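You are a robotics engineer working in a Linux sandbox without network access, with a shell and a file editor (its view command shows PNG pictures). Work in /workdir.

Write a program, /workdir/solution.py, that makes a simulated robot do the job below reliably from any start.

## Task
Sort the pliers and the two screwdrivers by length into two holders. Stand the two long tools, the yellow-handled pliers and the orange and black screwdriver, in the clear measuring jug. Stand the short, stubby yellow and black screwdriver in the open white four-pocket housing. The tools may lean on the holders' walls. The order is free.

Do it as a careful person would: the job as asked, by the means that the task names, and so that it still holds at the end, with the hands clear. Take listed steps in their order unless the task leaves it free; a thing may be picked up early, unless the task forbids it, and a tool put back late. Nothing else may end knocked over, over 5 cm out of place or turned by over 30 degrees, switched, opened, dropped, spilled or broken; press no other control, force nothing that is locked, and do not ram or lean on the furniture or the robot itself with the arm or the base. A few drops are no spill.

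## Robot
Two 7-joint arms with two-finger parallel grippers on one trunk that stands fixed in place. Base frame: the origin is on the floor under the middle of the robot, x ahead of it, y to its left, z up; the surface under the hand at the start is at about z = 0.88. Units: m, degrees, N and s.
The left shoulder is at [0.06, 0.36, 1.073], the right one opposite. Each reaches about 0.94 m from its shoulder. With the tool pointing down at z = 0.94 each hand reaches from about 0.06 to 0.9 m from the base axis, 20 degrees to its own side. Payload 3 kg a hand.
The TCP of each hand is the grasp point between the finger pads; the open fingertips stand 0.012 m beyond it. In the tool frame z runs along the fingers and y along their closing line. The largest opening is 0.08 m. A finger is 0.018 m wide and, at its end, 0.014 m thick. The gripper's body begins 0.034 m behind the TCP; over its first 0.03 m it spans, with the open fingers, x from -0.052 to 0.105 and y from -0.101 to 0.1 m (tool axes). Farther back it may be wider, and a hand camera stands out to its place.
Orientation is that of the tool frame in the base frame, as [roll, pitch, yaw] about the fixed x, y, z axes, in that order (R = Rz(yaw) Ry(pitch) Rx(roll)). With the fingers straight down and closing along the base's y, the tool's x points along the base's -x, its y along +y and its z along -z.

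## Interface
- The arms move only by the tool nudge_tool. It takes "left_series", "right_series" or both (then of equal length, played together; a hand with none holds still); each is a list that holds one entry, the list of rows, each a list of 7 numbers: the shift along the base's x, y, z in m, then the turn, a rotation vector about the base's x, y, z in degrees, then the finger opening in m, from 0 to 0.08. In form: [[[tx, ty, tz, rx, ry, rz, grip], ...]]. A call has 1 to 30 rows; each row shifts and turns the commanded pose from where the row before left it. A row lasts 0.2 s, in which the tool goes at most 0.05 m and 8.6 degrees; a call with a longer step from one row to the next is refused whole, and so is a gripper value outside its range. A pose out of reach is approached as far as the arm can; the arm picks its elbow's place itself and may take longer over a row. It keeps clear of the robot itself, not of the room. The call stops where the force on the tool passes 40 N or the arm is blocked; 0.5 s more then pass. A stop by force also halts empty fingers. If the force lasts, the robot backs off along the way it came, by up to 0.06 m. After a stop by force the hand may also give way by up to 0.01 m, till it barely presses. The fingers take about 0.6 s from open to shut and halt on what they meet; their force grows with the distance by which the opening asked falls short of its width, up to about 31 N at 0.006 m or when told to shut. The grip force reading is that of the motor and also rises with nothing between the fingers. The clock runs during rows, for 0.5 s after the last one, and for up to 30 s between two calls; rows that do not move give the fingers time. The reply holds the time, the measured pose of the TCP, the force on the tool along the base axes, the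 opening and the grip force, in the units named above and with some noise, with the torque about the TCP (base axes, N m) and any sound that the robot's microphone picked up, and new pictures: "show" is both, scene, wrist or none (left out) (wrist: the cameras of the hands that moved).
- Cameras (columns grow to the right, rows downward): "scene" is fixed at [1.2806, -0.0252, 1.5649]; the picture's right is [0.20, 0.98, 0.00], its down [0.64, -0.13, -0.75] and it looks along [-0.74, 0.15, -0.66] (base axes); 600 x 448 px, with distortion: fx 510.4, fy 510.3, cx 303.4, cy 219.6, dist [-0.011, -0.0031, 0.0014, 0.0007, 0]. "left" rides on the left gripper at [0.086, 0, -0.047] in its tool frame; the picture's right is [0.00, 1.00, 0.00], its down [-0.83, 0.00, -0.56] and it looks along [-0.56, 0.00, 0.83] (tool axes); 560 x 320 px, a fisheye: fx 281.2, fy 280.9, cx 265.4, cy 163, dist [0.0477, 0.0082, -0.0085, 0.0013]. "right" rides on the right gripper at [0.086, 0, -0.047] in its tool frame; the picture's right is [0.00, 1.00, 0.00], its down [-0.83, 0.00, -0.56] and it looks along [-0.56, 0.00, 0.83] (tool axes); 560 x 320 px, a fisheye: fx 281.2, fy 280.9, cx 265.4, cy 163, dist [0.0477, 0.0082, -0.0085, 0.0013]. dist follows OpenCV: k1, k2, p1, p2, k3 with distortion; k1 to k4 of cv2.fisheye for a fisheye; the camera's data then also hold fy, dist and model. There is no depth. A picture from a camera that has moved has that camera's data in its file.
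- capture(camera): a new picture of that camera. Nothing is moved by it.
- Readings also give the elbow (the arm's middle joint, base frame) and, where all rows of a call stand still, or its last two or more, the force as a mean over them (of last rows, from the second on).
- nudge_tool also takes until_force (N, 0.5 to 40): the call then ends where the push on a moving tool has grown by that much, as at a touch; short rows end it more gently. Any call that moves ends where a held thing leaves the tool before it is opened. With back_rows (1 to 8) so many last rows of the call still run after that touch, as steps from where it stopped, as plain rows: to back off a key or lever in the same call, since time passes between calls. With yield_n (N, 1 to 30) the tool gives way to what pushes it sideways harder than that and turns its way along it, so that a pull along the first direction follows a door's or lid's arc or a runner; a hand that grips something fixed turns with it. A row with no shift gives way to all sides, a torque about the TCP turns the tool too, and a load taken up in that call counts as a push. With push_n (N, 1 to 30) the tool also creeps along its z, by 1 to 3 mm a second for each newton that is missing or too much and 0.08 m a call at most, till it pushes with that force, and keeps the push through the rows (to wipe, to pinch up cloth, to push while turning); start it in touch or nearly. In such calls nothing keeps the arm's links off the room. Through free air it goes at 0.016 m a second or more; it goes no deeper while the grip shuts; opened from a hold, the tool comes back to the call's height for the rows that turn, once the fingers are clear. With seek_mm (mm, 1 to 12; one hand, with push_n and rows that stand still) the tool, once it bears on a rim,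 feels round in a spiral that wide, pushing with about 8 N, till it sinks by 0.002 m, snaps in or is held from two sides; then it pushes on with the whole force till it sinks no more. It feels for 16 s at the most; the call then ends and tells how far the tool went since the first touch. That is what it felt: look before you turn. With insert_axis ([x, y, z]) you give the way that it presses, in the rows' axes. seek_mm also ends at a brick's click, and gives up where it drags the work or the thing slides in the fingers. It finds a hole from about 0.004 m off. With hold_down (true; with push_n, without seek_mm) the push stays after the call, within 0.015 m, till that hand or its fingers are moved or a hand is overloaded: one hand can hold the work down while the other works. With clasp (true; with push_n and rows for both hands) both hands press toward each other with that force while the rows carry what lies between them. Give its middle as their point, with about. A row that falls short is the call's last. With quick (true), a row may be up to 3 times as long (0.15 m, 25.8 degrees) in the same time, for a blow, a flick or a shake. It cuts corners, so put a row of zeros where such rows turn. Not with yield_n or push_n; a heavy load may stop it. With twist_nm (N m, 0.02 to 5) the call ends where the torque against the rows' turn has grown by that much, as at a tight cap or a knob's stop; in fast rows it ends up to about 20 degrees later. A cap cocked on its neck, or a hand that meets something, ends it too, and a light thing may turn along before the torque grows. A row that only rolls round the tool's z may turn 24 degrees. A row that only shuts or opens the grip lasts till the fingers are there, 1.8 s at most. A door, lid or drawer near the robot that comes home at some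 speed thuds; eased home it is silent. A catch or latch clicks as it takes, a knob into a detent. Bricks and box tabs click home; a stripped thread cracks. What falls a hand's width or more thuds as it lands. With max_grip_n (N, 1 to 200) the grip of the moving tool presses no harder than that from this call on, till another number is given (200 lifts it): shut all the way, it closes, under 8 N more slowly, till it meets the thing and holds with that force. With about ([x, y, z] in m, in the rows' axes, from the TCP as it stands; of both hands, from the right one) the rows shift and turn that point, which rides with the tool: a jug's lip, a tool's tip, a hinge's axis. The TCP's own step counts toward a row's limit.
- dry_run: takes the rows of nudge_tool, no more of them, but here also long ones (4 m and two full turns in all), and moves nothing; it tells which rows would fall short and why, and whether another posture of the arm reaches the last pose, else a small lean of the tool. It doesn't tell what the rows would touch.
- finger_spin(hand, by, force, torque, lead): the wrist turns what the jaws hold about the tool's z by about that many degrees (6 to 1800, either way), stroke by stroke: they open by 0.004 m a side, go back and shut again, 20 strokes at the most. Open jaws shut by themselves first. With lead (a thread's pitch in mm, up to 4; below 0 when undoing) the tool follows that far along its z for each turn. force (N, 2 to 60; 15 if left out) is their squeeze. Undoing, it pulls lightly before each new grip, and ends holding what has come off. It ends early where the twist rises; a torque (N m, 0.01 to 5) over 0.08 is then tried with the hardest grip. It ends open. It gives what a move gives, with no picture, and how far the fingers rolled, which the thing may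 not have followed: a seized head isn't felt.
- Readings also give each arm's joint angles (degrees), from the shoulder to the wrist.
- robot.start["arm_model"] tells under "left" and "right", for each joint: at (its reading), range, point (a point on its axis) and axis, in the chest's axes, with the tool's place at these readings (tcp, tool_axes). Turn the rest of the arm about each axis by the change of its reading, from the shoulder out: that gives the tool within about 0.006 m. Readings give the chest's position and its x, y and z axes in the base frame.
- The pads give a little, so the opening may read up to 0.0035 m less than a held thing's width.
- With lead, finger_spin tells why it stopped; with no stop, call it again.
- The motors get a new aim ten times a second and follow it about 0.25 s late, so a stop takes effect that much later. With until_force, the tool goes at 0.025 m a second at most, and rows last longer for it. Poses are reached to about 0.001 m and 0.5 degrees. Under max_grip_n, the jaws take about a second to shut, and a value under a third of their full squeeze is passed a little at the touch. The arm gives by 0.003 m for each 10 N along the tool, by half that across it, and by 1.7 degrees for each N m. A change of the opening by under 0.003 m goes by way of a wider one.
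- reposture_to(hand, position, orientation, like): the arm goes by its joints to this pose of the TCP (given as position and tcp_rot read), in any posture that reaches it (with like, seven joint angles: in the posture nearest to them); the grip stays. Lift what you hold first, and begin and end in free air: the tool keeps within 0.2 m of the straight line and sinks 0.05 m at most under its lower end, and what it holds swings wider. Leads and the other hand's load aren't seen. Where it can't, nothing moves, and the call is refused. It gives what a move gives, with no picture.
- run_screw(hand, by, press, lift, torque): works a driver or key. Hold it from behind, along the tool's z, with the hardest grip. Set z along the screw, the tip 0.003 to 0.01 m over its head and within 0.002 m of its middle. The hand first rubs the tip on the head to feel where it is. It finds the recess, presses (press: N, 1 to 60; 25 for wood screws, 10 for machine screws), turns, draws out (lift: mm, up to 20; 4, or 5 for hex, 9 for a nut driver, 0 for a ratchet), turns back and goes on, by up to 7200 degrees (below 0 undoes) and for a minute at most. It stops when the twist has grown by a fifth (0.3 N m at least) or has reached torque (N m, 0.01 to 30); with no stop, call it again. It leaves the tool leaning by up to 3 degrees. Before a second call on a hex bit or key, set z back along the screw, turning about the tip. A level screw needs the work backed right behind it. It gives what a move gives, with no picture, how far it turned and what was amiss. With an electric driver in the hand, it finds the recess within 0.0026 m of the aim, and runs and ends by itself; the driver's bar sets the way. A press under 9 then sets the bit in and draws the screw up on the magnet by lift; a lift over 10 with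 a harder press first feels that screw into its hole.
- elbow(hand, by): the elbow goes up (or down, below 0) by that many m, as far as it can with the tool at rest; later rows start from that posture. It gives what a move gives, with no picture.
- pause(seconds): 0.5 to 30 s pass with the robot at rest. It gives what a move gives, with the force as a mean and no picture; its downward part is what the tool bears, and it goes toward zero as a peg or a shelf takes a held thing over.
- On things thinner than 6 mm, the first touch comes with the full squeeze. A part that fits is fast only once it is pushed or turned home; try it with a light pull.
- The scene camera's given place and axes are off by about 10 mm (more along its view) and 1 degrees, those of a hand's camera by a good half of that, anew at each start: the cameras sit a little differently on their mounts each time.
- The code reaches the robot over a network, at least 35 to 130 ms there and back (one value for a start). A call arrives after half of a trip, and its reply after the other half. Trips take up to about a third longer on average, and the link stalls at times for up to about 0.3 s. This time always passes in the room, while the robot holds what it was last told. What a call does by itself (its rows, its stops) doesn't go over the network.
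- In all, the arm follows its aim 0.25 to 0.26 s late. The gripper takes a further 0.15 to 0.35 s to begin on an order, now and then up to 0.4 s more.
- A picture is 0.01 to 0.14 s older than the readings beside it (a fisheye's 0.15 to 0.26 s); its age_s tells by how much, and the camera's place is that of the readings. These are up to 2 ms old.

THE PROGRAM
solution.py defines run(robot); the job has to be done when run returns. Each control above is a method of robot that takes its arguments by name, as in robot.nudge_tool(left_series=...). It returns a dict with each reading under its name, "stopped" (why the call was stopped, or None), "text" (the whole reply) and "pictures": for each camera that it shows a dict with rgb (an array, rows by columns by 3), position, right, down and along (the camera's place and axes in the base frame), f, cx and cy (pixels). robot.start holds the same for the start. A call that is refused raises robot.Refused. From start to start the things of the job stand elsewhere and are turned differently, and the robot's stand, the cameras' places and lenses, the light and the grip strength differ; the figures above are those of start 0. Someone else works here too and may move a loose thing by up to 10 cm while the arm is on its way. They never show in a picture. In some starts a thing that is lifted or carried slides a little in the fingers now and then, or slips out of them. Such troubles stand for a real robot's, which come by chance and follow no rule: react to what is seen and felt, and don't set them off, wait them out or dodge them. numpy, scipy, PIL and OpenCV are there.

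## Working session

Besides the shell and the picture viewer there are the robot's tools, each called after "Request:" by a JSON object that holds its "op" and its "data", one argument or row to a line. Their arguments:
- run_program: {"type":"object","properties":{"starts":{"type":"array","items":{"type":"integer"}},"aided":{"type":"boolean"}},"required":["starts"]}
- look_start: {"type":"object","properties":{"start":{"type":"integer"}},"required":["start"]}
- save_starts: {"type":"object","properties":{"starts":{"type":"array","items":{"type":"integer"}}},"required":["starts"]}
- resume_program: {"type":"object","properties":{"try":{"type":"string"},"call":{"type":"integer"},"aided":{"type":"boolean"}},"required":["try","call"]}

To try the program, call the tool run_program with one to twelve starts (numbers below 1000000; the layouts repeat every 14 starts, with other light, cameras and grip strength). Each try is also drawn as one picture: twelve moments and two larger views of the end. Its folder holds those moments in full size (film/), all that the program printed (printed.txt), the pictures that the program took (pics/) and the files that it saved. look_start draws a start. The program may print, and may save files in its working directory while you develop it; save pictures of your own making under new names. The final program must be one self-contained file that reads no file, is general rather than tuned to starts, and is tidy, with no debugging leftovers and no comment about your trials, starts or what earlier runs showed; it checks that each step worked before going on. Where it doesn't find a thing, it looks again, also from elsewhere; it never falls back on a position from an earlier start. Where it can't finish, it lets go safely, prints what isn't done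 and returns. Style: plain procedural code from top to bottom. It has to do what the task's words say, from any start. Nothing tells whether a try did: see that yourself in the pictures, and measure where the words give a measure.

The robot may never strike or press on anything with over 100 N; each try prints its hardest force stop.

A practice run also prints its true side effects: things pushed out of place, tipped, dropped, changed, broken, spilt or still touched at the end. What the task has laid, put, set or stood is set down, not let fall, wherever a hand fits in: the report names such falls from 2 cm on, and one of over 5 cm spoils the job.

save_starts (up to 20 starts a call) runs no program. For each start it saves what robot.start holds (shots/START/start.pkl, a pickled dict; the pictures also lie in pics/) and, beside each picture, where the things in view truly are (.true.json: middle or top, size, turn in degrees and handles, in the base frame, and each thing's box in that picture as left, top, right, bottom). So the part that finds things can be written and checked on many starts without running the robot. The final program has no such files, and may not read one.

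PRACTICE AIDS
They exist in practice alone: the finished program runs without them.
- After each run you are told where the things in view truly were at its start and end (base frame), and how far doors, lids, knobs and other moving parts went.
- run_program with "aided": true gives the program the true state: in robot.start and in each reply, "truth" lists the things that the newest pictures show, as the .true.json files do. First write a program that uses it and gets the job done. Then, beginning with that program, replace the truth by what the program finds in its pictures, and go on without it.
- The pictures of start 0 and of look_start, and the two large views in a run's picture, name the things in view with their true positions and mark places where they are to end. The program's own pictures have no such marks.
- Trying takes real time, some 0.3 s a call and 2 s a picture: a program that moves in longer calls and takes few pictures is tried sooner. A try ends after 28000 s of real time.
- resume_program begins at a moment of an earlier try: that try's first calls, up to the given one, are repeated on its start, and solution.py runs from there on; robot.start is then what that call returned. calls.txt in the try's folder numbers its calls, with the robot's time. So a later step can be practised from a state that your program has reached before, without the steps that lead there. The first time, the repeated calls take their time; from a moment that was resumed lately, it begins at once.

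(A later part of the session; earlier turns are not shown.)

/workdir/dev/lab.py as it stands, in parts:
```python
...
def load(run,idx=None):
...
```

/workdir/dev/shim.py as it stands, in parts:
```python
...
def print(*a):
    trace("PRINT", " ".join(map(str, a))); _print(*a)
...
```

```bash
cd /workdir && cat src/40_plan.py; cat dev/shim.py; cat dev/tr.py
```

```text
# ---------------------------------------------------------------- planning

def holder_spheres(name):
    """A holder's upper edges, and the jug's wall and handle, as spheres (x, y, z, radius)."""
    x, y, yaw = WORLD[name]
    spheres = [(u, v, height, 0.0015) for height, _, edges in holder_outlines(name) for u, v, _ in edges[::2]]
    if name == "jug":
        spheres += [(*(0.0375 + 0.021 * share) * compass(angle)[:2], FLOOR + 0.14 * share, 0.0015)
                    for share in np.linspace(0.1, 0.9, 9) for angle in range(0, 360, 12)]
        spheres += [(radius, 0, RIMS[name] - 0.014, 0.014) for radius in (0.075, 0.085, 0.095)]
    spheres = np.array(spheres)
    spheres[:, :3] = spheres[:, :3] @ turn(Z, yaw).T + (x, y, 0)
    return spheres


def known_spheres():
    """The holders and tools that have been found, each as spheres."""
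    return {name: holder_spheres(name) if name in RIMS else tool_spheres(name, WORLD[name])
            for name in (*RIMS, *TOOLS) if name in WORLD}


def obstacles(handled):
    others = [spheres for name, spheres in known_spheres().items() if name != handled]
    return np.vstack([WORLD["clutter"], WORLD["felt"], *others])


def sphere_gap(spheres, others):
    return (cdist(spheres[:, :3], others[:, :3]) - spheres[:, 3:] - others[:, 3]).min()


def hand_gap(hand, path, opening, spheres):
    """Least distance along a path, or each of a batch, from hand and wrist to the spheres and the bench."""
    places, axes = (np.array(part) for part in zip(*path))
    poses = places.reshape(-1, 3), axes.reshape(-1, 3, 3)
    bottoms, wrists = part_bottoms(poses, opening), wrist_place(hand, poses)
    gaps = np.minimum(bottoms[:, 2:].min(axis=1) + 0.005, wrists[:, 2] - 0.06) - TABLE
    boxes = [(poses[0] + poses[1] @ part[:3], part[3:6], part[6]) for part in hand_parts(opening)]
    tree = KDTree(spheres[:, :3])
    for middles, half, radius in [*boxes, (wrists, np.zeros(3), 0.065)]:
        reach = np.linalg.norm(half) + radius + 0.025
        near = KDTree(middles).sparse_distance_matrix(tree, reach, output_type="ndarray")
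        which, others = near["i"], spheres[near["j"]]
        beyond = np.abs(np.einsum("ni,nij->nj", others[:, :3] - middles[which], poses[1][which])) - half
        distances = np.linalg.norm(np.maximum(beyond, 0), axis=1) + np.minimum(beyond.max(axis=1), 0)
        np.minimum.at(gaps, which, distances - radius - others[:, 3])
    return gaps.reshape(places.shape[:-1]).min(axis=0)


def gap_cost(gap, least, ample):
    return np.where(gap < least, np.inf, 4 * ramp(gap, ample, least) ** 2)


def reach_cost(hand, pose):
    """How near the arm comes to its limits at one pose or many: stretched, folded, twisted or tilted."""
    stretch = np.linalg.norm(wrist_place(hand, pose) - shoulder(hand), axis=-1)
    middle = bearing(pose[0] - shoulder(hand)) + 180 - 45 * SIDES[hand]
    twist = np.abs(wrap(hand_angles(hand, pose)[0] - middle))
    tilt = np.degrees(np.arccos(np.clip(-pose[1][..., 2, 2], -1, 1)))
    cost = 2 * ramp(stretch, 0.65, 0.712) ** 2 + 3 * ramp(stretch, 0.38, 0.28)
    cost = cost + 3 * ramp(twist, 135, 170) + 2 * ramp(tilt, 48, 72)
    return np.where((stretch > 0.712) | (stretch < 0.28) | (twist > 170) | (tilt > 72), np.inf, cost)


def grasp_width(name, grip, spread=0):
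    outline = tool_spheres(name, (np.zeros(3), np.eye(3), spread))
    return 2 * (outline[:, 1] + outline[:, 3])[np.abs(outline[:, 0] - grip[0]) < 0.012].max()


def grasp_opening(name, grip):
    width = grasp_width(name, grip, spread_of(WORLD[name]))
    return min(0.08, width + 0.024 + abs(np.sin(np.radians(grip[1]))) * 0.03)


def grasp_pose(name, lying, grip):
    """The hand's pose at a tool for a grip: (distance from the butt, heading, roll, pitch) in the tool's frame."""
    pose = compose(lying, (grip[0] * X, turn(Y, -TOOLS[name]["slope"]) @ attitude(*grip[1:])))
    return shifted(pose, max(0, TABLE + 0.002 - part_bottoms(pose, grasp_opening(name, grip))[:2].min()) * Z)


def seated(lying, pose):
    """A tool's pose in the hand once the fingers have shut on it and drawn it into line."""
    butt, frame = compose(inverse(pose), lying)
    axis, across = unit(frame[:, 0] * (1, 0, 1)), Y * np.sign(frame[1, 1])
    return butt * (1, 0, 1), np.column_stack([axis, across, np.cross(axis, across)])


def lifting_path(name, lying, pose, tipping):
    """Poses that take a tool off the bench. Tipped up about its tip first, its weight cannot turn it in the fingers."""
    if not tipping:
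        return [shifted(pose, 0.03 * Z)]
    held, axis, length = seated(lying, pose), lying[1][:, 0], TOOLS[name]["length"]
    path = []
    for angle in np.linspace(0, max(0, 58 - np.degrees(np.arcsin(-axis[2]))), 5)[1:]:
        tipped = pose[0], turn(unit(np.cross(Z, axis)), angle) @ pose[1]
        butt, frame = compose(tipped, held)
        path.append(shifted(tipped, (lying[0][2] - butt[2] + length * (axis[2] - frame[2, 0]) + 0.003) * Z))
    return path


def grasp_cost(name, lying, hand, grip, spheres, tipping, spots=(np.zeros((1, 3)), np.eye(3)[None])):
    """Costs of coming down on a tool with a grip and lifting it, where it is or moved to each of the spots."""
    pose = grasp_pose(name, lying, grip)
    lifting = lifting_path(name, lying, pose, tipping)
    extremes = pose, raised(pose, OVERHEAD), lifting[-1], raised(lifting[-1], HIGH, (name, seated(lying, pose)))
    costs = np.max([reach_cost(hand, compose(spots, extreme)) for extreme in extremes], axis=0)
    costs += 0.5 * FAILED[name, hand, grip]
    if grasp_width(name, grip, spread_of(lying)) > 0.072:
        costs += np.inf
    able = np.isfinite(costs)
    if able.any():
        path = [shifted(pose, height * Z) for height in (0, 0.02, 0.045, 0.07, 0.1, 0.13, 0.17)] + lifting
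        path = [compose(pick(spots, able), step) for step in path]
        costs[able] += gap_cost(hand_gap(hand, path, grasp_opening(name, grip), spheres), 0.003, 0.018)
    return costs


def grasp_route(robot, name, lying, hand, grip, tipping):
    pose = grasp_pose(name, lying, grip)
    lifted = lifting_path(name, lying, pose, tipping)[-1]
    onward = [pose, lifted, raised(lifted, HIGH, (name, seated(lying, pose)))]
    return find_route(robot, hand, shifted(pose, 0.09 * Z), onward)


def stances(name, holder, count):
    """Random poses of a tool with its tip down in a holder, close to how it will come to rest, and their costs."""
    x, y, yaw = WORLD[holder]
    spin = RANDOM.uniform(0, 360, count)
    if holder == "housing":
        corner = RANDOM.choice((-1, 1), (count, 3)) * (1, 1, 0)
        toward, lean = unit(corner) @ turn(Z, yaw).T, np.full(count, CORNER_LEAN)
        tips = (corner * (0.083, 0.019, 0)) @ turn(Z, yaw).T - toward * 0.046 * np.tan(np.radians(lean))[:, None]
        costs = np.zeros(count)
    else:
        toward, lean = compass(RANDOM.uniform(0, 360, count)), RANDOM.uniform(4, 24, count)
        back, aside = RANDOM.uniform(-0.005, 0.025, count), RANDOM.uniform(-0.026, 0.026, count)
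        tips = aside[:, None] * np.cross(Z, toward) - back[:, None] * toward
        resting = np.degrees(np.arctan2(back + np.sqrt(0.043 ** 2 - aside ** 2), RIMS[holder] - FLOOR))
        costs = (resting - lean) / 8 + np.abs(aside) / 0.03
        costs[(np.hypot(back, aside) > 0.028) | (lean > resting - 2)] = np.inf
        if TOOLS[name]["hinge"]:
            costs += 2 * np.abs(np.sin(np.radians(spin - bearing(toward))))
    frames = (Rotation.from_rotvec(np.cross(Z, toward) * lean[:, None], degrees=True)
              * Rotation.from_rotvec(spin[:, None] * Z, degrees=True)).as_matrix() @ turn(Y, 90)
    return (tips + (x, y, FLOOR) - TOOLS[name]["length"] * frames[:, :, 0], frames), costs


def entry_height(name):
    """Height that a tool's tip has to clear at its holder: the rim, and the tools that stand in it already."""
    holder = TOOLS[name]["holder"]
    tops = [tool_spheres(other, WORLD[other])[:, 2].max() + 0.008
            for other in TOOLS if other != name and TOOLS[other]["holder"] == holder and is_standing(other)]
    return max([RIMS[holder], *tops]) + 0.015


def insertion(name, stance, held):
    """The hand's poses with the tool over its holder, down on its floor, and leaning as in the stance.

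    Into the jug it goes along its length; into a pocket it goes upright, to be tipped over afterward.
    """
    frame, tip = stance[1], stance[0] + TOOLS[name]["length"] * stance[1][..., 0]
    if TOOLS[name]["holder"] == "housing":
        frame = Rotation.from_rotvec(CORNER_LEAN * unit(np.cross(Z, frame[..., 0])), degrees=True).as_matrix() @ frame
    axis = frame[..., 0]
    down = compose((tip - TOOLS[name]["length"] * axis, frame), inverse(held))
    return shifted(down, axis * (entry_height(name) - FLOOR) / axis[..., 2:]), down, compose(stance, inverse(held))


def placements(name, hand, held):
    """Stances that a hand can give a tool held like this without touching anything, as (cost, stance), best first."""
    holder, spheres = TOOLS[name]["holder"], obstacles(name)
    options, costs = stances(name, holder, 600 if holder == "housing" else 30000)
    entry, down, leaning = insertion(name, options, held)
    arrival = shifted(entry, max(0, HIGH - entry_height(name)) * Z)
    costs += np.maximum(reach_cost(hand, down), reach_cost(hand, arrival))
    path = [leaning, *((place, down[1]) for place in np.linspace(down[0], entry[0], 5)),
            shifted(entry, 0.03 * Z), shifted(entry, 0.06 * Z)]
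    totals = costs
    for count, steps in ((4000, path[:1]), (200, path)):
        best, totals = cheapest(totals, count), np.full(len(costs), np.inf)
        if not len(best):
            return []
        gaps = hand_gap(hand, [pick(step, best) for step in steps], TOOLS[name]["width"] + RELEASE, spheres)
        totals[best] = costs[best] + gap_cost(gaps, 0.002, 0.014)
    inside = spheres[np.linalg.norm(spheres[:, :2] - WORLD[holder][:2], axis=1) < 0.12]
    found = []
    for index in cheapest(totals, 200):
        stance, cost = pick(options, index), totals[index]
        if holder == "jug":
            rise = entry[0][index] - down[0][index]
            passing = np.vstack([tool_spheres(name, shifted(stance, share * rise)) for share in (0, 0.15, 0.4)])
            cost += gap_cost(sphere_gap(passing, inside), 0.002, 0.008)
        if np.isfinite(cost):
            found.append((cost, stance))
    return sorted(found, key=lambda entry: entry[0])


def clearing_height(hand, pose, load, floor):
    """The least height of the hand, where it is, at which it and its load (name, pose in the hand) are over all."""
    spheres, parts = obstacles(load[0]), hand_parts(0.06)
    signs = np.array(list(product((-1, 1), np.linspace(-1, 1, 5), (-1, 1))))
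    points = pose[0] + (parts[:, None, :3] + signs * parts[:, None, 3:6]).reshape(-1, 3) @ pose[1].T
    body = np.vstack([np.column_stack([points, np.repeat(parts[:, 6], len(signs))]), [*wrist_place(hand, pose), 0.065],
                      tool_spheres(load[0], compose(pose, load[1]))])
    near = cdist(body[:, :2], spheres[:, :2]) < body[:, 3:] + spheres[:, 3] + 0.03
    tops = np.maximum((near * (spheres[:, 2] + spheres[:, 3] + 0.02)).max(axis=1), floor)
    return pose[0][2] + (tops - body[:, 2] + body[:, 3]).max()


def carrying_route(robot, hand, goal, onward, load):
    """Like find_route, with a load: the path rises only as far as the things on its way call for."""
    for floor in (CARRY, HIGH, OVERHEAD):
        for path in routes(hand, goal, floor, load):
            poses = poses_along(hand, path[:-1], 0.025, 6.5)
            heights = ndimage.maximum_filter1d([clearing_height(hand, pose, load, floor) for pose in poses], 3)
            heights[[0, -1]] = np.maximum(heights[[0, -1]], (poses[0][0][2], goal[0][2]))
            heights = np.minimum(np.maximum.accumulate(heights), np.maximum.accumulate(heights[::-1])[::-1])
            path = [(np.append(place[:2], height), axes) for (place, axes), height in zip(poses, heights)] + [goal]
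            if in_reach(robot, hand, [*path, *onward]):
                return path
    return None


def choose_placement(robot, name, hand, held, options):
    """The best of the placements that the arm can reach from where it is, as (stance, path to its entry), or None."""
    tried = []
    for _, stance in options:
        entry, pose, _ = insertion(name, stance, held)
        if len(tried) < 6 and all(apart(pose, other)[1] > 8 for other in tried):
            tried.append(pose)
            path = carrying_route(robot, hand, entry, [pose], (name, held))
            if path:
                return stance, path
    return None


def standing_ways(name):
    """Hands and end grips with which a tool could be stood in its holder: (cost, hand, grip, placements)."""
    ways, level = [], level_pose(name)
    for hand, (rank, distance), pitch in product(SIDES, enumerate(TOOLS[name]["end_grips"]), (45, 36, 26)):
        grip = distance, 0, 0, pitch
        options = placements(name, hand, seated(level, grasp_pose(name, level, grip)))
        if options:
            ways.append((options[0][0] + 0.8 * rank + (45 - pitch) / 40, hand, grip, options))
    return ways


def choose_way(robot, name, lying, ways, limit):
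    """The cheapest way below a limit to take a tool from where it lies into its holder: (hand, grip, None) or None."""
    spheres = obstacles(name)
    costs = np.array([cost + grasp_cost(name, lying, hand, grip, spheres, True)[0] for cost, hand, grip, _ in ways])
    for index in cheapest(costs, len(ways)):
        _, hand, grip, options = ways[index]
        if options and costs[index] < limit and grasp_route(robot, name, lying, hand, grip, True):
            if choose_placement(robot, name, hand, seated(lying, grasp_pose(name, lying, grip)), options):
                return hand, grip, None
            options.clear()
    return None


def free_spots(name, count):
    """Random spots at which a tool would lie on the bench well clear of everything else."""
    spheres, (low, high) = obstacles(name), WORLD["bench"]
    butts = np.column_stack([RANDOM.uniform(low, high, (count, 2)), np.zeros(count)])
    frames = Rotation.from_rotvec(RANDOM.uniform(0, 360, (count, 1)) * Z, degrees=True).as_matrix()
    lines = (butts[:, None] + np.linspace(0, TOOLS[name]["length"], 12)[:, None] * frames[:, None, :, 0])[..., :2]
    gaps = KDTree(spheres[:, :2]).query(lines)[0].min(axis=1) - TOOLS[name]["width"] / 2
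    return pick((butts, frames), (gaps > 0.03) & ((lines > low + 0.01) & (lines < high - 0.01)).all(axis=(1, 2)))


def can_shut(name, grip):
    """Whether the pads, and nothing else of the hand, would bear on a lying tool, both of them below its middle."""
    level, width = level_pose(name), grasp_width(name, grip)
    pose = grasp_pose(name, level, grip)
    low = part_bottoms(pose, width)[:2].max() < (level[0] + grip[0] * level[1][:, 0])[2] - 0.002
    return low and hand_gap("left", [pose], width + 0.008, tool_spheres(name, compose(pose, seated(level, pose)))) > 0


def middle_grips(name):
    """Hands and grips with which a tool could be carried as it lies, as (cost, hand, grip), best first."""
    spheres, found = obstacles(name), []
    for (rank, distance), side, skew, roll, pitch in product(
            enumerate(TOOLS[name]["middle_grips"]), (0, 180), (0, -25, 25), (0, -5, 5, -9, 9), (0, -12, 25, 45)):
        grip = distance, side + skew, roll, pitch
        oddness = abs(skew) / 12 + abs(roll) / 7 + abs(pitch - 7) / 22 * bool(pitch)
        if oddness < 3 and can_shut(name, grip):
            oddness += 0.15 * rank * (rank + 1)
            found += [(oddness + grasp_cost(name, WORLD[name], hand, grip, spheres, False)[0], hand, grip) for hand in SIDES]
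    return sorted(entry for entry in found if np.isfinite(entry[0]))


def choose_relay(robot, name, ways, limit):
    """How to lay a tool where a way below the limit can take it: (hand, middle grip, pose to lay it in) or None."""
    spheres, lying, level = obstacles(name), WORLD[name], level_pose(name)
    spots = free_spots(name, 5000)
    ways = [way for way in ways if way[3] and way[0] < limit]
    if not (ways and len(spots[0])):
        return None
    costs = np.min([cost + grasp_cost(name, level, hand, grip, spheres, True, spots)
                    for cost, hand, grip, _ in ways], axis=0)
    costs[costs >= limit] = np.inf
    front = WORLD["bench"][0][0]
    costs += 2 * ramp(spots[0][:, 0], front + 0.08, front) + 2 * np.linalg.norm((spots[0] - lying[0])[:, :2], axis=1)
    costs += np.abs(wrap(bearing(spots[1][:, :, 0]) - bearing(lying[1][:, 0]))) / 200
    best = cheapest(costs, 300)
    plans = []
    for cost, hand, grip in middle_grips(name)[:16] if len(best) else []:
        totals = cost + costs[best] + grasp_cost(name, level, hand, grip, spheres, False, pick(spots, best))
        plans += [(totals[index], hand, grip, best[index]) for index in cheapest(totals, 3)]
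    for _, hand, grip, index in sorted(plans):
        spot = compose(pick(spots, index), level)
        if (all(grasp_route(robot, name, pose, hand, grip, False) for pose in (lying, spot))
                and choose_way(robot, name, spot, ways, limit)):
            return hand, grip, spot
    return None


def choose_plan(robot, name):
    """Hand and grip for a tool, and where to lay it first if it is awkward to stand up from where it lies."""
    ways = standing_ways(name)
    trace("ways", name, [(round(float(w[0]), 1), w[1][0], w[2][0], w[2][3]) for w in sorted(ways, key=lambda w: w[0])[:4]])
    easy = min((way[0] for way in ways), default=0) + 4
    return (choose_way(robot, name, WORLD[name], ways, easy) or choose_relay(robot, name, ways, easy - 1.5)
            or choose_way(robot, name, WORLD[name], ways, np.inf) or choose_relay(robot, name, ways, np.inf))


def slide(outline, starts, ends, friction):
    """Where a tool's outline is, five times along each stroke of a fingertip. Points of the plane are complex numbers."""
    points, radii = np.tile(outline[:, 0] + 1j * outline[:, 1], (len(starts), 1)), outline[:, 3]
    rows, stages = np.arange(len(starts)), [points]
    for share in np.linspace(0, 1, 33)[1:]:
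        offsets = points - (starts + share * (ends - starts))[:, None]
        depths = radii + 0.011 - np.abs(offsets)
        touched, middles = depths.argmax(axis=1), np.average(points, axis=1, weights=radii ** 2)
        normals = np.exp(1j * np.angle(offsets[rows, touched]))
        forces, levers = normals + friction * np.exp(1j * np.angle(ends - starts)), points[rows, touched] - middles
        spins = (levers.conj() * forces).imag / (np.abs(points[0] - middles[0]).max() / 2.4) ** 2
        amounts = np.maximum(depths[rows, touched], 0) / np.maximum(((forces + 1j * spins * levers) * normals.conj()).real, 0.3)
        points = (middles + amounts * forces)[:, None] + (points - middles[:, None]) * np.exp(1j * amounts * spins)[:, None]
        stages.append(points)
    return np.stack([np.real(stages[::8]), np.imag(stages[::8])], axis=-1)


def sweeps(name, count):
    """Random strokes of a fingertip that slide a lying tool more into the open: starts, ends and costs."""
    spheres, outline, (low, high) = obstacles(name), tool_spheres(name, WORLD[name]), WORLD["bench"]
    overhanging = (spheres[:, 2] > RIMS["housing"]) & (cdist(spheres[:, :2], [WORLD["jug"][:2]])[:, 0] < 0.11)
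    walls = KDTree(spheres[~overhanging, :2])
    ways, aims = compass(RANDOM.uniform(0, 360, count)), RANDOM.choice(outline, count)
    starts = aims[:, :3] * (1, 1, 0) - ways * (aims[:, 3:] + RANDOM.uniform(0.02, 0.04, (count, 1)))
    ends = starts + ways * RANDOM.uniform(0.04, 0.12, (count, 1))
    free = (cdist(starts[:, :2], outline[:, :2]) > outline[:, 3] + 0.016).all(axis=1) & (walls.query(starts[:, :2])[0] > 0.011)
    starts, ends, costs = starts[free], ends[free], -np.inf
    for friction in (0.1, 0.7):
        lines = slide(outline, starts @ (1, 1j, 0), ends @ (1, 1j, 0), friction)
        gaps = np.minimum(walls.query(lines)[0] - outline[:, 3], 0.08)
        outside = np.maximum(np.maximum(low + 0.02 - lines, lines - high).max(axis=(2, 3)), 0)
        tightness = 60 * outside + 10 * lines[..., 0].mean(axis=2) - 150 * np.average(gaps, axis=2, weights=outline[:, 3])
        pressing = gaps.min(axis=(0, 2)) < min(gaps[0].min(), 0.005) - 0.004
        costs = np.maximum(costs, np.where(pressing, np.inf, tightness[-1] - tightness[0]))
    good = cheapest(np.where(costs < -0.5, costs, np.inf), 1500)
    before, after = np.pad(lines[[0, -1]][:, good], [(0, 0)] * 3 + [(0, 1)])
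    swings = bearing(after[:, -1] - after[:, 0]) - bearing(before[:, -1] - before[:, 0])
    frames = Rotation.from_rotvec(swings[:, None] * Z, degrees=True).as_matrix()
    spots = after[:, 0] - frames @ (outline[0, :3] * (1, 1, 0)), frames
    grasps = [grasp_cost(name, WORLD[name], hand, (distance, side, 0, 0), spheres, False, spots)
              for hand, distance, side in product(SIDES, TOOLS[name]["middle_grips"][:3], (0, 180)) if len(good)]
    return starts[good], ends[good], costs[good] + 1.5 * np.min([*grasps, np.full(len(good), 6)], axis=0)


def choose_push(robot, name):
    """How shut fingers can push a tool out of a tight place: (hand, path to above it, start pose, end pose) or None."""
    starts, ends, costs = sweeps(name, 5000)
    if not len(costs):
        return None
    spheres, which, plans = obstacles(name), RANDOM.integers(len(costs), size=8000), []
    angles = RANDOM.uniform((0, -25, -55), (360, 25, 55), (len(which), 3))
    axes = Rotation.from_euler("ZXY", angles, degrees=True).as_matrix() @ DOWNWARD
    rise = (TABLE + 0.002 - part_bottoms((starts[which], axes), 0)[:, :2].min(axis=1))[:, None] * Z
    start, end = (starts[which] + rise, axes), (ends[which] + rise, axes)
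    column = [(place + height * Z, axes) for place in np.linspace(start[0], end[0], 3) for height in np.arange(0, 0.18, 0.025)]
    for hand in SIDES:
        totals = costs[which] + np.max([reach_cost(hand, pose) for pose in (start, end, shifted(start, 0.25 * Z))], axis=0)
        for path, things in (([start], np.vstack([spheres, tool_spheres(name, WORLD[name])])), (column, spheres)):
            able = np.isfinite(totals)
            if able.any():
                totals[able] += gap_cost(hand_gap(hand, [pick(pose, able) for pose in path], 0, things), 0.003, 0.012) / 2
        plans += [(totals[index], hand, index) for index in cheapest(totals, 10)]
    for _, hand, index in sorted(plans):
        stroke = pick(start, index), pick(end, index)
        path = find_route(robot, hand, shifted(stroke[0], 0.05 * Z), stroke)
        if path:
            return hand, path, *stroke
    return None


# ---- development logger (not part of the final program)
import pickle as _pk, time as _tm, traceback as _tb
_LOG, _TXT, _TRUTH = [], [], {}
_NAMES = {"cross screwdriver": "long screwdriver"}
np.set_printoptions(precision=4, suppress=True, linewidth=200)
def _fmt(v):
    if isinstance(v, tuple) and len(v) in (2, 3) and getattr(v[1], "shape", None) == (3, 3):
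        return f"[{v[0][0]:.4f} {v[0][1]:.4f} {v[0][2]:.4f} yaw {bearing(v[1][:, 0]):.1f} inc {np.degrees(np.arcsin(-v[1][2, 0])):.1f}" + (f" sp {v[2]:.1f}]" if len(v) > 2 and v[2] else "]")
    if isinstance(v, (float, np.floating)): return f"{v:.4g}"
    if isinstance(v, (tuple, list)): return "(" + " ".join(_fmt(x) for x in v) + ")"
    return str(v)
def trace(*a):
    line = f"{STATE.get('time_s', 0):6.1f} c{_N[0]} p{len(_LOG)} " + " ".join(_fmt(v) for v in a)
    t = _TRUTH.get(a[1]) if len(a) > 1 and isinstance(a[1], str) else None
    if t and a[0] in ("survey", "confirm", "held", "standing", "holder"):
        if "top" in t: line += f"  T{t['top'][:2]} {t['yaw']}"
        elif len(a) > 3 and isinstance(a[3], tuple):
            mid = a[3][0] + a[3][1][:, 0] * TOOLS[a[1]]["length"] / 2
            line += f"  dT{np.round((mid - t['centre']) * 1000).astype(int)}"
            if a[0] == "held": line += f" dE{np.round((a[4][0] + a[4][1][:, 0] * TOOLS[a[1]]['length'] / 2 - t['centre']) * 1000).astype(int)}"
            if a[0] in ("held", "standing") and t.get("handles"): line += f" Tinc {np.degrees(np.arcsin(unit(np.subtract(t['handles'][0], t['centre']))[2])):.0f}"
    _TXT.append(line)
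_N = [0]
_print = print
def print(*a):
    trace("PRINT", " ".join(map(str, a))); _print(*a)
def _small(p): return dict(p, rgb=cv2.imencode(".jpg", p["rgb"], [cv2.IMWRITE_JPEG_QUALITY, 97, cv2.IMWRITE_JPEG_SAMPLING_FACTOR, cv2.IMWRITE_JPEG_SAMPLING_FACTOR_444])[1])
class _Spy:
    def __init__(s, r): s.r, s.start, s.Refused = r, r.start, r.Refused
    def __getattr__(s, k):
        def call(**kw):
            _N[0] += 1
            try: reply = getattr(s.r, k)(**kw)
            except s.r.Refused as e:
                trace("REFUSED", k, str(e)[:200]); raise
            for t in reply.get("truth") or []: _TRUTH[_NAMES.get(t["name"], t["name"])] = t
            if k == "capture":
                _LOG.append(dict(cam=kw["camera"], pic=_small(reply["pictures"][kw["camera"]]), truth=reply.get("truth"), tag="", world=dict(WORLD), held=dict(HELD),
                                 state={a: b for a, b in STATE.items() if a not in ("pictures", "text", "truth", "arm_model")}))
            elif k == "dry_run":
                if "every row" not in reply["text"]: trace("dry", reply["text"][:150])
            else:
                extra = [l[:100] for l in reply["text"].split("\n") if l and "joints allow" not in l and not l.startswith(("left_", "right_", "chest", "time"))]
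                if extra or k != "nudge_tool": trace("reply", k, *extra)
            return reply
        return call
_run, _move = run, move
def move(robot, hand, path, *a, **kw):
    ok = _move(robot, hand, path, *a, **kw)
    if not ok and not STATE["stopped"]: trace("SHORT", hand, apart(hand_pose(hand), path[-1]), STATE[hand + "_joint angles"])
    return ok
def run(robot):
    t0 = _tm.time()
    try: _run(_Spy(robot))
    except Exception:
        _TXT.append(_tb.format_exc()); _print(_tb.format_exc()[-600:])
    trace("end", _tm.time() - t0)
    open("trace.txt", "w").write("\n".join(_TXT) + "\n")
    _pk.dump(_LOG, open("log.pkl", "wb")); _pk.dump(MOUNT, open("mount.pkl", "wb"))
import sys,glob,re
for arg in sys.argv[1:]:
    d = arg if arg.startswith('runs') else sorted(glob.glob(f'runs/*_start{arg}'))[-1]
    print('==',d)
    n=0; last=''
    for l in open(d+'/trace.txt'):
        l=re.sub(r"(left|right) joints allow a turn about the tool's z of: \[.*?\]",'',l).rstrip()
        if l.endswith('reply nudge_tool'): continue
        if ' dry ' in l:
            n+=1
            if n==1: print(l[:150])
            continue
        if n>1: print(f'        ... {n} dry lines')
        n=0
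        if ' survey ' in l:
            m=re.match(r'\s*(\S+) (c\d+) (p\d+) survey (\D+) ([\d.e-]+) (.*)',l)
            if m:
                key=m.group(2)
                dt=re.search(r'dT\[.*\]',l)
                print(('' if key==last else f'\n{m.group(1):>6} {key} {m.group(3)} survey')+f' | {m.group(4)[:6]} {float(m.group(5)):.2f} {dt.group(0) if dt else ""}',end='')
                last=key; continue
        if last: print(); last=''
        print(l[:190].replace('screwdriver ','').replace('the force on the tool changed by as much as was asked','force'))
```

```bash
cd /workdir && python3 dev/tr.py 58 | tail -40; ls runs/027_start58 runs/027_start58/film; sed -n 195,210p runs/027_start58/calls.txt | cut -c1-300; cat dev/mont.py
```

```text
 474.9 c281 p85 stance long left [0.7887 0.0773 1.0849 yaw 58.1 inc 80.0] (154.3 -9.913 -42.67) 16
 474.9 c282 p85 reply nudge_tool stops so far: 1, the hardest at 40 N
 480.1 c283 p85 reply nudge_tool stops so far: 1, the hardest at 40 N
 481.1 c285 p85 reply nudge_tool stops so far: 1, the hardest at 40 N
 485.6 c288 p88 held long 1.173 [0.7694 0.0505 1.2730 yaw 51.4 inc 79.9] [0.7733 0.0490 1.2710 yaw 59.1 inc 80.1] 1.079 0.002729 1.356  dT[ 3 -2  4] dE[ 4 -2  1] Tinc 81
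 485.6 c288 p88 holder jug 0.2501 [  0.8212   0.1    440.9465] 0.003627  T[0.819, 0.099] 90.0
 485.6 c289 p88 reply nudge_tool stops so far: 1, the hardest at 40 N
 487.2 c290 p88 reply nudge_tool stops so far: 1, the hardest at 40 N
 495.2 c290 p88 lowered long [-0.0011 -0.0011  0.0084] False
 495.2 c293 p91 holder jug 0.214 [ 0.8233  0.1005 95.6324] 0.002694  T[0.819, 0.099] 90.0
 495.2 c294 p91 reply nudge_tool stops so far: 1, the hardest at 40 N stopped in row 5 (left hand): force; the commanded p
 497.3 c294 p91 touch long [-0.0013 -0.0007  0.002 ]
 497.3 c295 p91 reply nudge_tool stops so far: 1, the hardest at 40 N
 499.1 c296 p91 reply nudge_tool stops so far: 1, the hardest at 40 N
 501.4 c297 p91 reply nudge_tool stops so far: 1, the hardest at 40 N
 502.4 c300 p94 standing long 0.7388 [0.7759 0.0732 1.0827 yaw 49.3 inc 76.9] True  dT[ 4  0 -1] Tinc 78
 502.4 c302 p94 reply nudge_tool stops so far: 1, the hardest at 40 N
 507.9 c304 p94 reply nudge_tool stops so far: 1, the hardest at 40 N
 512.2 c305 p94 reply nudge_tool stops so far: 1, the hardest at 40 N
 515.6 c307 p95 reply nudge_tool stops so far: 1, the hardest at 40 N
 518.2 c309 p96 reply nudge_tool stops so far: 1, the hardest at 40 N
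 521.0 c311 p97 reply nudge_tool stops so far: 1, the hardest at 40 N
 524.8 c313 p98 reply nudge_tool stops so far: 1, the hardest at 40 N
 530.3 c314 p98 reply nudge_tool stops so far: 1, the hardest at 40 N
 531.9 c316 p99 reply nudge_tool stops so far: 1, the hardest at 40 N
 535.2 c319 p100 reply nudge_tool stops so far: 1, the hardest at 40 N
 537.5 c320 p100 reply nudge_tool stops so far: 1, the hardest at 40 N
 541.1 c322 p101 reply nudge_tool stops so far: 1, the hardest at 40 N
 543.9 c324 p102 reply nudge_tool stops so far: 1, the hardest at 40 N
 546.6 c326 p103 reply nudge_tool stops so far: 1, the hardest at 40 N
 550.2 c328 p104 reply nudge_tool stops so far: 1, the hardest at 40 N
 555.0 c329 p104 reply nudge_tool stops so far: 1, the hardest at 40 N
 556.6 c331 p105 reply nudge_tool stops so far: 1, the hardest at 40 N
 560.0 c334 p106 reply nudge_tool stops so far: 1, the hardest at 40 N

 562.3 c335 p107 survey | housin 0.40  | jug 0.28  | stubby 0.84 dT[ 8 -6 -1] | pliers 0.58 dT[  9 -12   0] | long s 0.75 dT[ 5 -1 -1]
 562.3 c335 p107 PRINT Done: stand the stubby in the housing.
 562.3 c335 p107 PRINT Done: stand the pliers in the jug.
 562.3 c335 p107 PRINT Done: stand the long in the jug.
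 562.3 c335 p107 end 781.4
runs/027_start58:
calls.txt
film
film.png
log.pkl
mount.pkl
pics
printed.txt
solution.py
trace.txt

runs/027_start58/film:
00_0s.png
01_37s.png
02_72s.png
03_98s.png
04_138s.png
05_200s.png
06_275s.png
07_343s.png
08_440s.png
09_486s.png
10_530s.png
11_562s.png
195 339.2 s nudge_tool
196 342.2 s nudge_tool
197 342.3 s capture
198 342.5 s capture
199 342.6 s capture
200 344.6 s nudge_tool
201 348.2 s nudge_tool
202 349.9 s nudge_tool
203 351.9 s nudge_tool
204 353.4 s nudge_tool
205 353.6 s capture
206 353.7 s capture
207 353.8 s capture
208 354.2 s dry_run
209 359.7 s nudge_tool
210 360.9 s nudge_tool
import pickle,sys,cv2,numpy as np
def mont(ims,cols,out='/workdir/dev/m0.png',rgb=True):
    h=max(i.shape[0] for i in ims);w=max(i.shape[1] for i in ims)
    M=np.zeros((h*((len(ims)+cols-1)//cols),w*cols,3),np.uint8)
    for k,i in enumerate(ims):
        if i.ndim==2: i=np.dstack([i]*3)
        M[k//cols*h:k//cols*h+i.shape[0],k%cols*w:k%cols*w+i.shape[1]]=i
    cv2.imwrite(out,M[:,:,::-1] if rgb else M)
if __name__=='__main__':
    L=pickle.load(open(sys.argv[1]+'/log.pkl','rb'))
    idx=[int(a) for a in sys.argv[3:]] or range(len(L))
    ims=[]
    for k in idx:
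        im=L[k]['pic']['rgb']; im=cv2.imdecode(im,1) if im.ndim<3 else np.ascontiguousarray(im).copy()
        cv2.putText(im,f"{k} {L[k]['tag']}",(4,14),0,0.5,(0,255,255),1);ims.append(im)
    mont(ims,int(sys.argv[2]))
```

```bash
cd /workdir && grep -n "c20[0-9]" runs/027_start58/trace.txt | cut -c1-400; python3 - <<'E'
import pickle,numpy as np
L=pickle.load(open('runs/027_start58/log.pkl','rb'))
for k in range(62,70):
    s=L[k]['state']; print(k,L[k]['cam'],s['time_s'],{a:s[a] for a in s if any(w in a for w in ('position','rot','elbow','ft_force')) and 'chest' not in a})
E
python3 dev/mont.py runs/027_start58 3 63 64 65 66 67 68
```

```text
50: 342.2 c200 p66 reply nudge_tool stopped in row 7 (left hand): the force on the tool changed by as much as was asked; the commanded p
51: 344.6 c200 p66 touch stubby screwdriver [-0.0003  0.0006  0.0005]
52: 348.2 c201 p66 leant stubby screwdriver [0.0001 0.0002 0.0003] (0.78 0.78 1.77)
53: 351.9 c204 p66 reply nudge_tool stops so far: 1, the hardest at 40 N stopped in row 5 (right hand): the force on the tool passed its limit at 40 N (the readings are from
54: 353.4 c207 p69 standing stubby screwdriver 1.005 [0.8376 -0.1076 0.9740 yaw 74.8 inc 71.4] True  dT[ 7  5 -3] Tinc 76
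55: 353.4 c209 p69 reply nudge_tool stops so far: 1, the hardest at 40 N
62 scene 336.6 {'left_position': [0.8409, -0.0894, 1.022], 'left_tcp_rot': [-179.8, 47.2, 165.2], 'left_ft_force': [0.5, -0.8, -0.7], 'left_elbow': [0.3329, 0.2219, 1.1771], 'right_position': [0.8132, -0.2325, 1.14], 'right_tcp_rot': [-179.9, 22.7, -119.9], 'right_ft_force': [-0.7, 1.1, -0.6], 'right_elbow': [0.2972, -0.3574, 1.2964]}
63 right 342.2 {'left_position': [0.841, -0.0904, 0.9693], 'left_tcp_rot': [179.6, 47.2, 164.5], 'left_ft_force': [0.4, 0.4, -0.9], 'left_elbow': [0.3423, 0.2145, 1.153], 'right_position': [0.8133, -0.2329, 1.1399], 'right_tcp_rot': [-179.9, 22.7, -120.0], 'right_ft_force': [-0.9, 0.1, 0.9], 'right_elbow': [0.2972, -0.3574, 1.2964]}
64 left 342.2 {'left_position': [0.841, -0.0904, 0.9693], 'left_tcp_rot': [179.6, 47.2, 164.5], 'left_ft_force': [0.4, 0.4, -0.9], 'left_elbow': [0.3423, 0.2145, 1.153], 'right_position': [0.8133, -0.2329, 1.1399], 'right_tcp_rot': [-179.9, 22.7, -120.0], 'right_ft_force': [-0.9, 0.1, 0.9], 'right_elbow': [0.2972, -0.3574, 1.2964]}
65 scene 342.2 {'left_position': [0.841, -0.0904, 0.9693], 'left_tcp_rot': [179.6, 47.2, 164.5], 'left_ft_force': [0.4, 0.4, -0.9], 'left_elbow': [0.3423, 0.2145, 1.153], 'right_position': [0.8133, -0.2329, 1.1399], 'right_tcp_rot': [-179.9, 22.7, -120.0], 'right_ft_force': [-0.9, 0.1, 0.9], 'right_elbow': [0.2972, -0.3574, 1.2964]}
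66 right 353.4 {'left_position': [0.8339, -0.102, 1.1388], 'left_tcp_rot': [167.2, 49.3, 154.8], 'left_ft_force': [-0.6, -0.9, -0.1], 'left_elbow': [0.3175, 0.2025, 1.2012], 'right_position': [0.813, -0.2353, 1.1466], 'right_tcp_rot': [179.5, 23.0, -120.0], 'right_ft_force': [-0.1, 0.0, 0.2], 'right_elbow': [0.296, -0.3613, 1.2943]}
67 left 353.4 {'left_position': [0.8339, -0.102, 1.1388], 'left_tcp_rot': [167.2, 49.3, 154.8], 'left_ft_force': [-0.6, -0.9, -0.1], 'left_elbow': [0.3175, 0.2025, 1.2012], 'right_position': [0.813, -0.2353, 1.1466], 'right_tcp_rot': [179.5, 23.0, -120.0], 'right_ft_force': [-0.1, 0.0, 0.2], 'right_elbow': [0.296, -0.3613, 1.2943]}
68 scene 353.4 {'left_position': [0.8339, -0.102, 1.1388], 'left_tcp_rot': [167.2, 49.3, 154.8], 'left_ft_force': [-0.6, -0.9, -0.1], 'left_elbow': [0.3175, 0.2025, 1.2012], 'right_position': [0.813, -0.2353, 1.1466], 'right_tcp_rot': [179.5, 23.0, -120.0], 'right_ft_force': [-0.1, 0.0, 0.2], 'right_elbow': [0.296, -0.3613, 1.2943]}
69 right 374.1 {'left_position': [0.381, 0.5502, 1.2187], 'left_tcp_rot': [180.0, -0.2, -179.9], 'left_ft_force': [-0.2, 0.1, 0.1], 'left_elbow': [-0.064, 0.3756, 1.3775], 'right_position': [0.7016, -0.2079, 0.9841], 'right_tcp_rot': [179.8, 0.1, -113.7], 'right_ft_force': [0.2, -0.7, 0.5], 'right_elbow': [0.2665, -0.3426, 1.3258]}
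```

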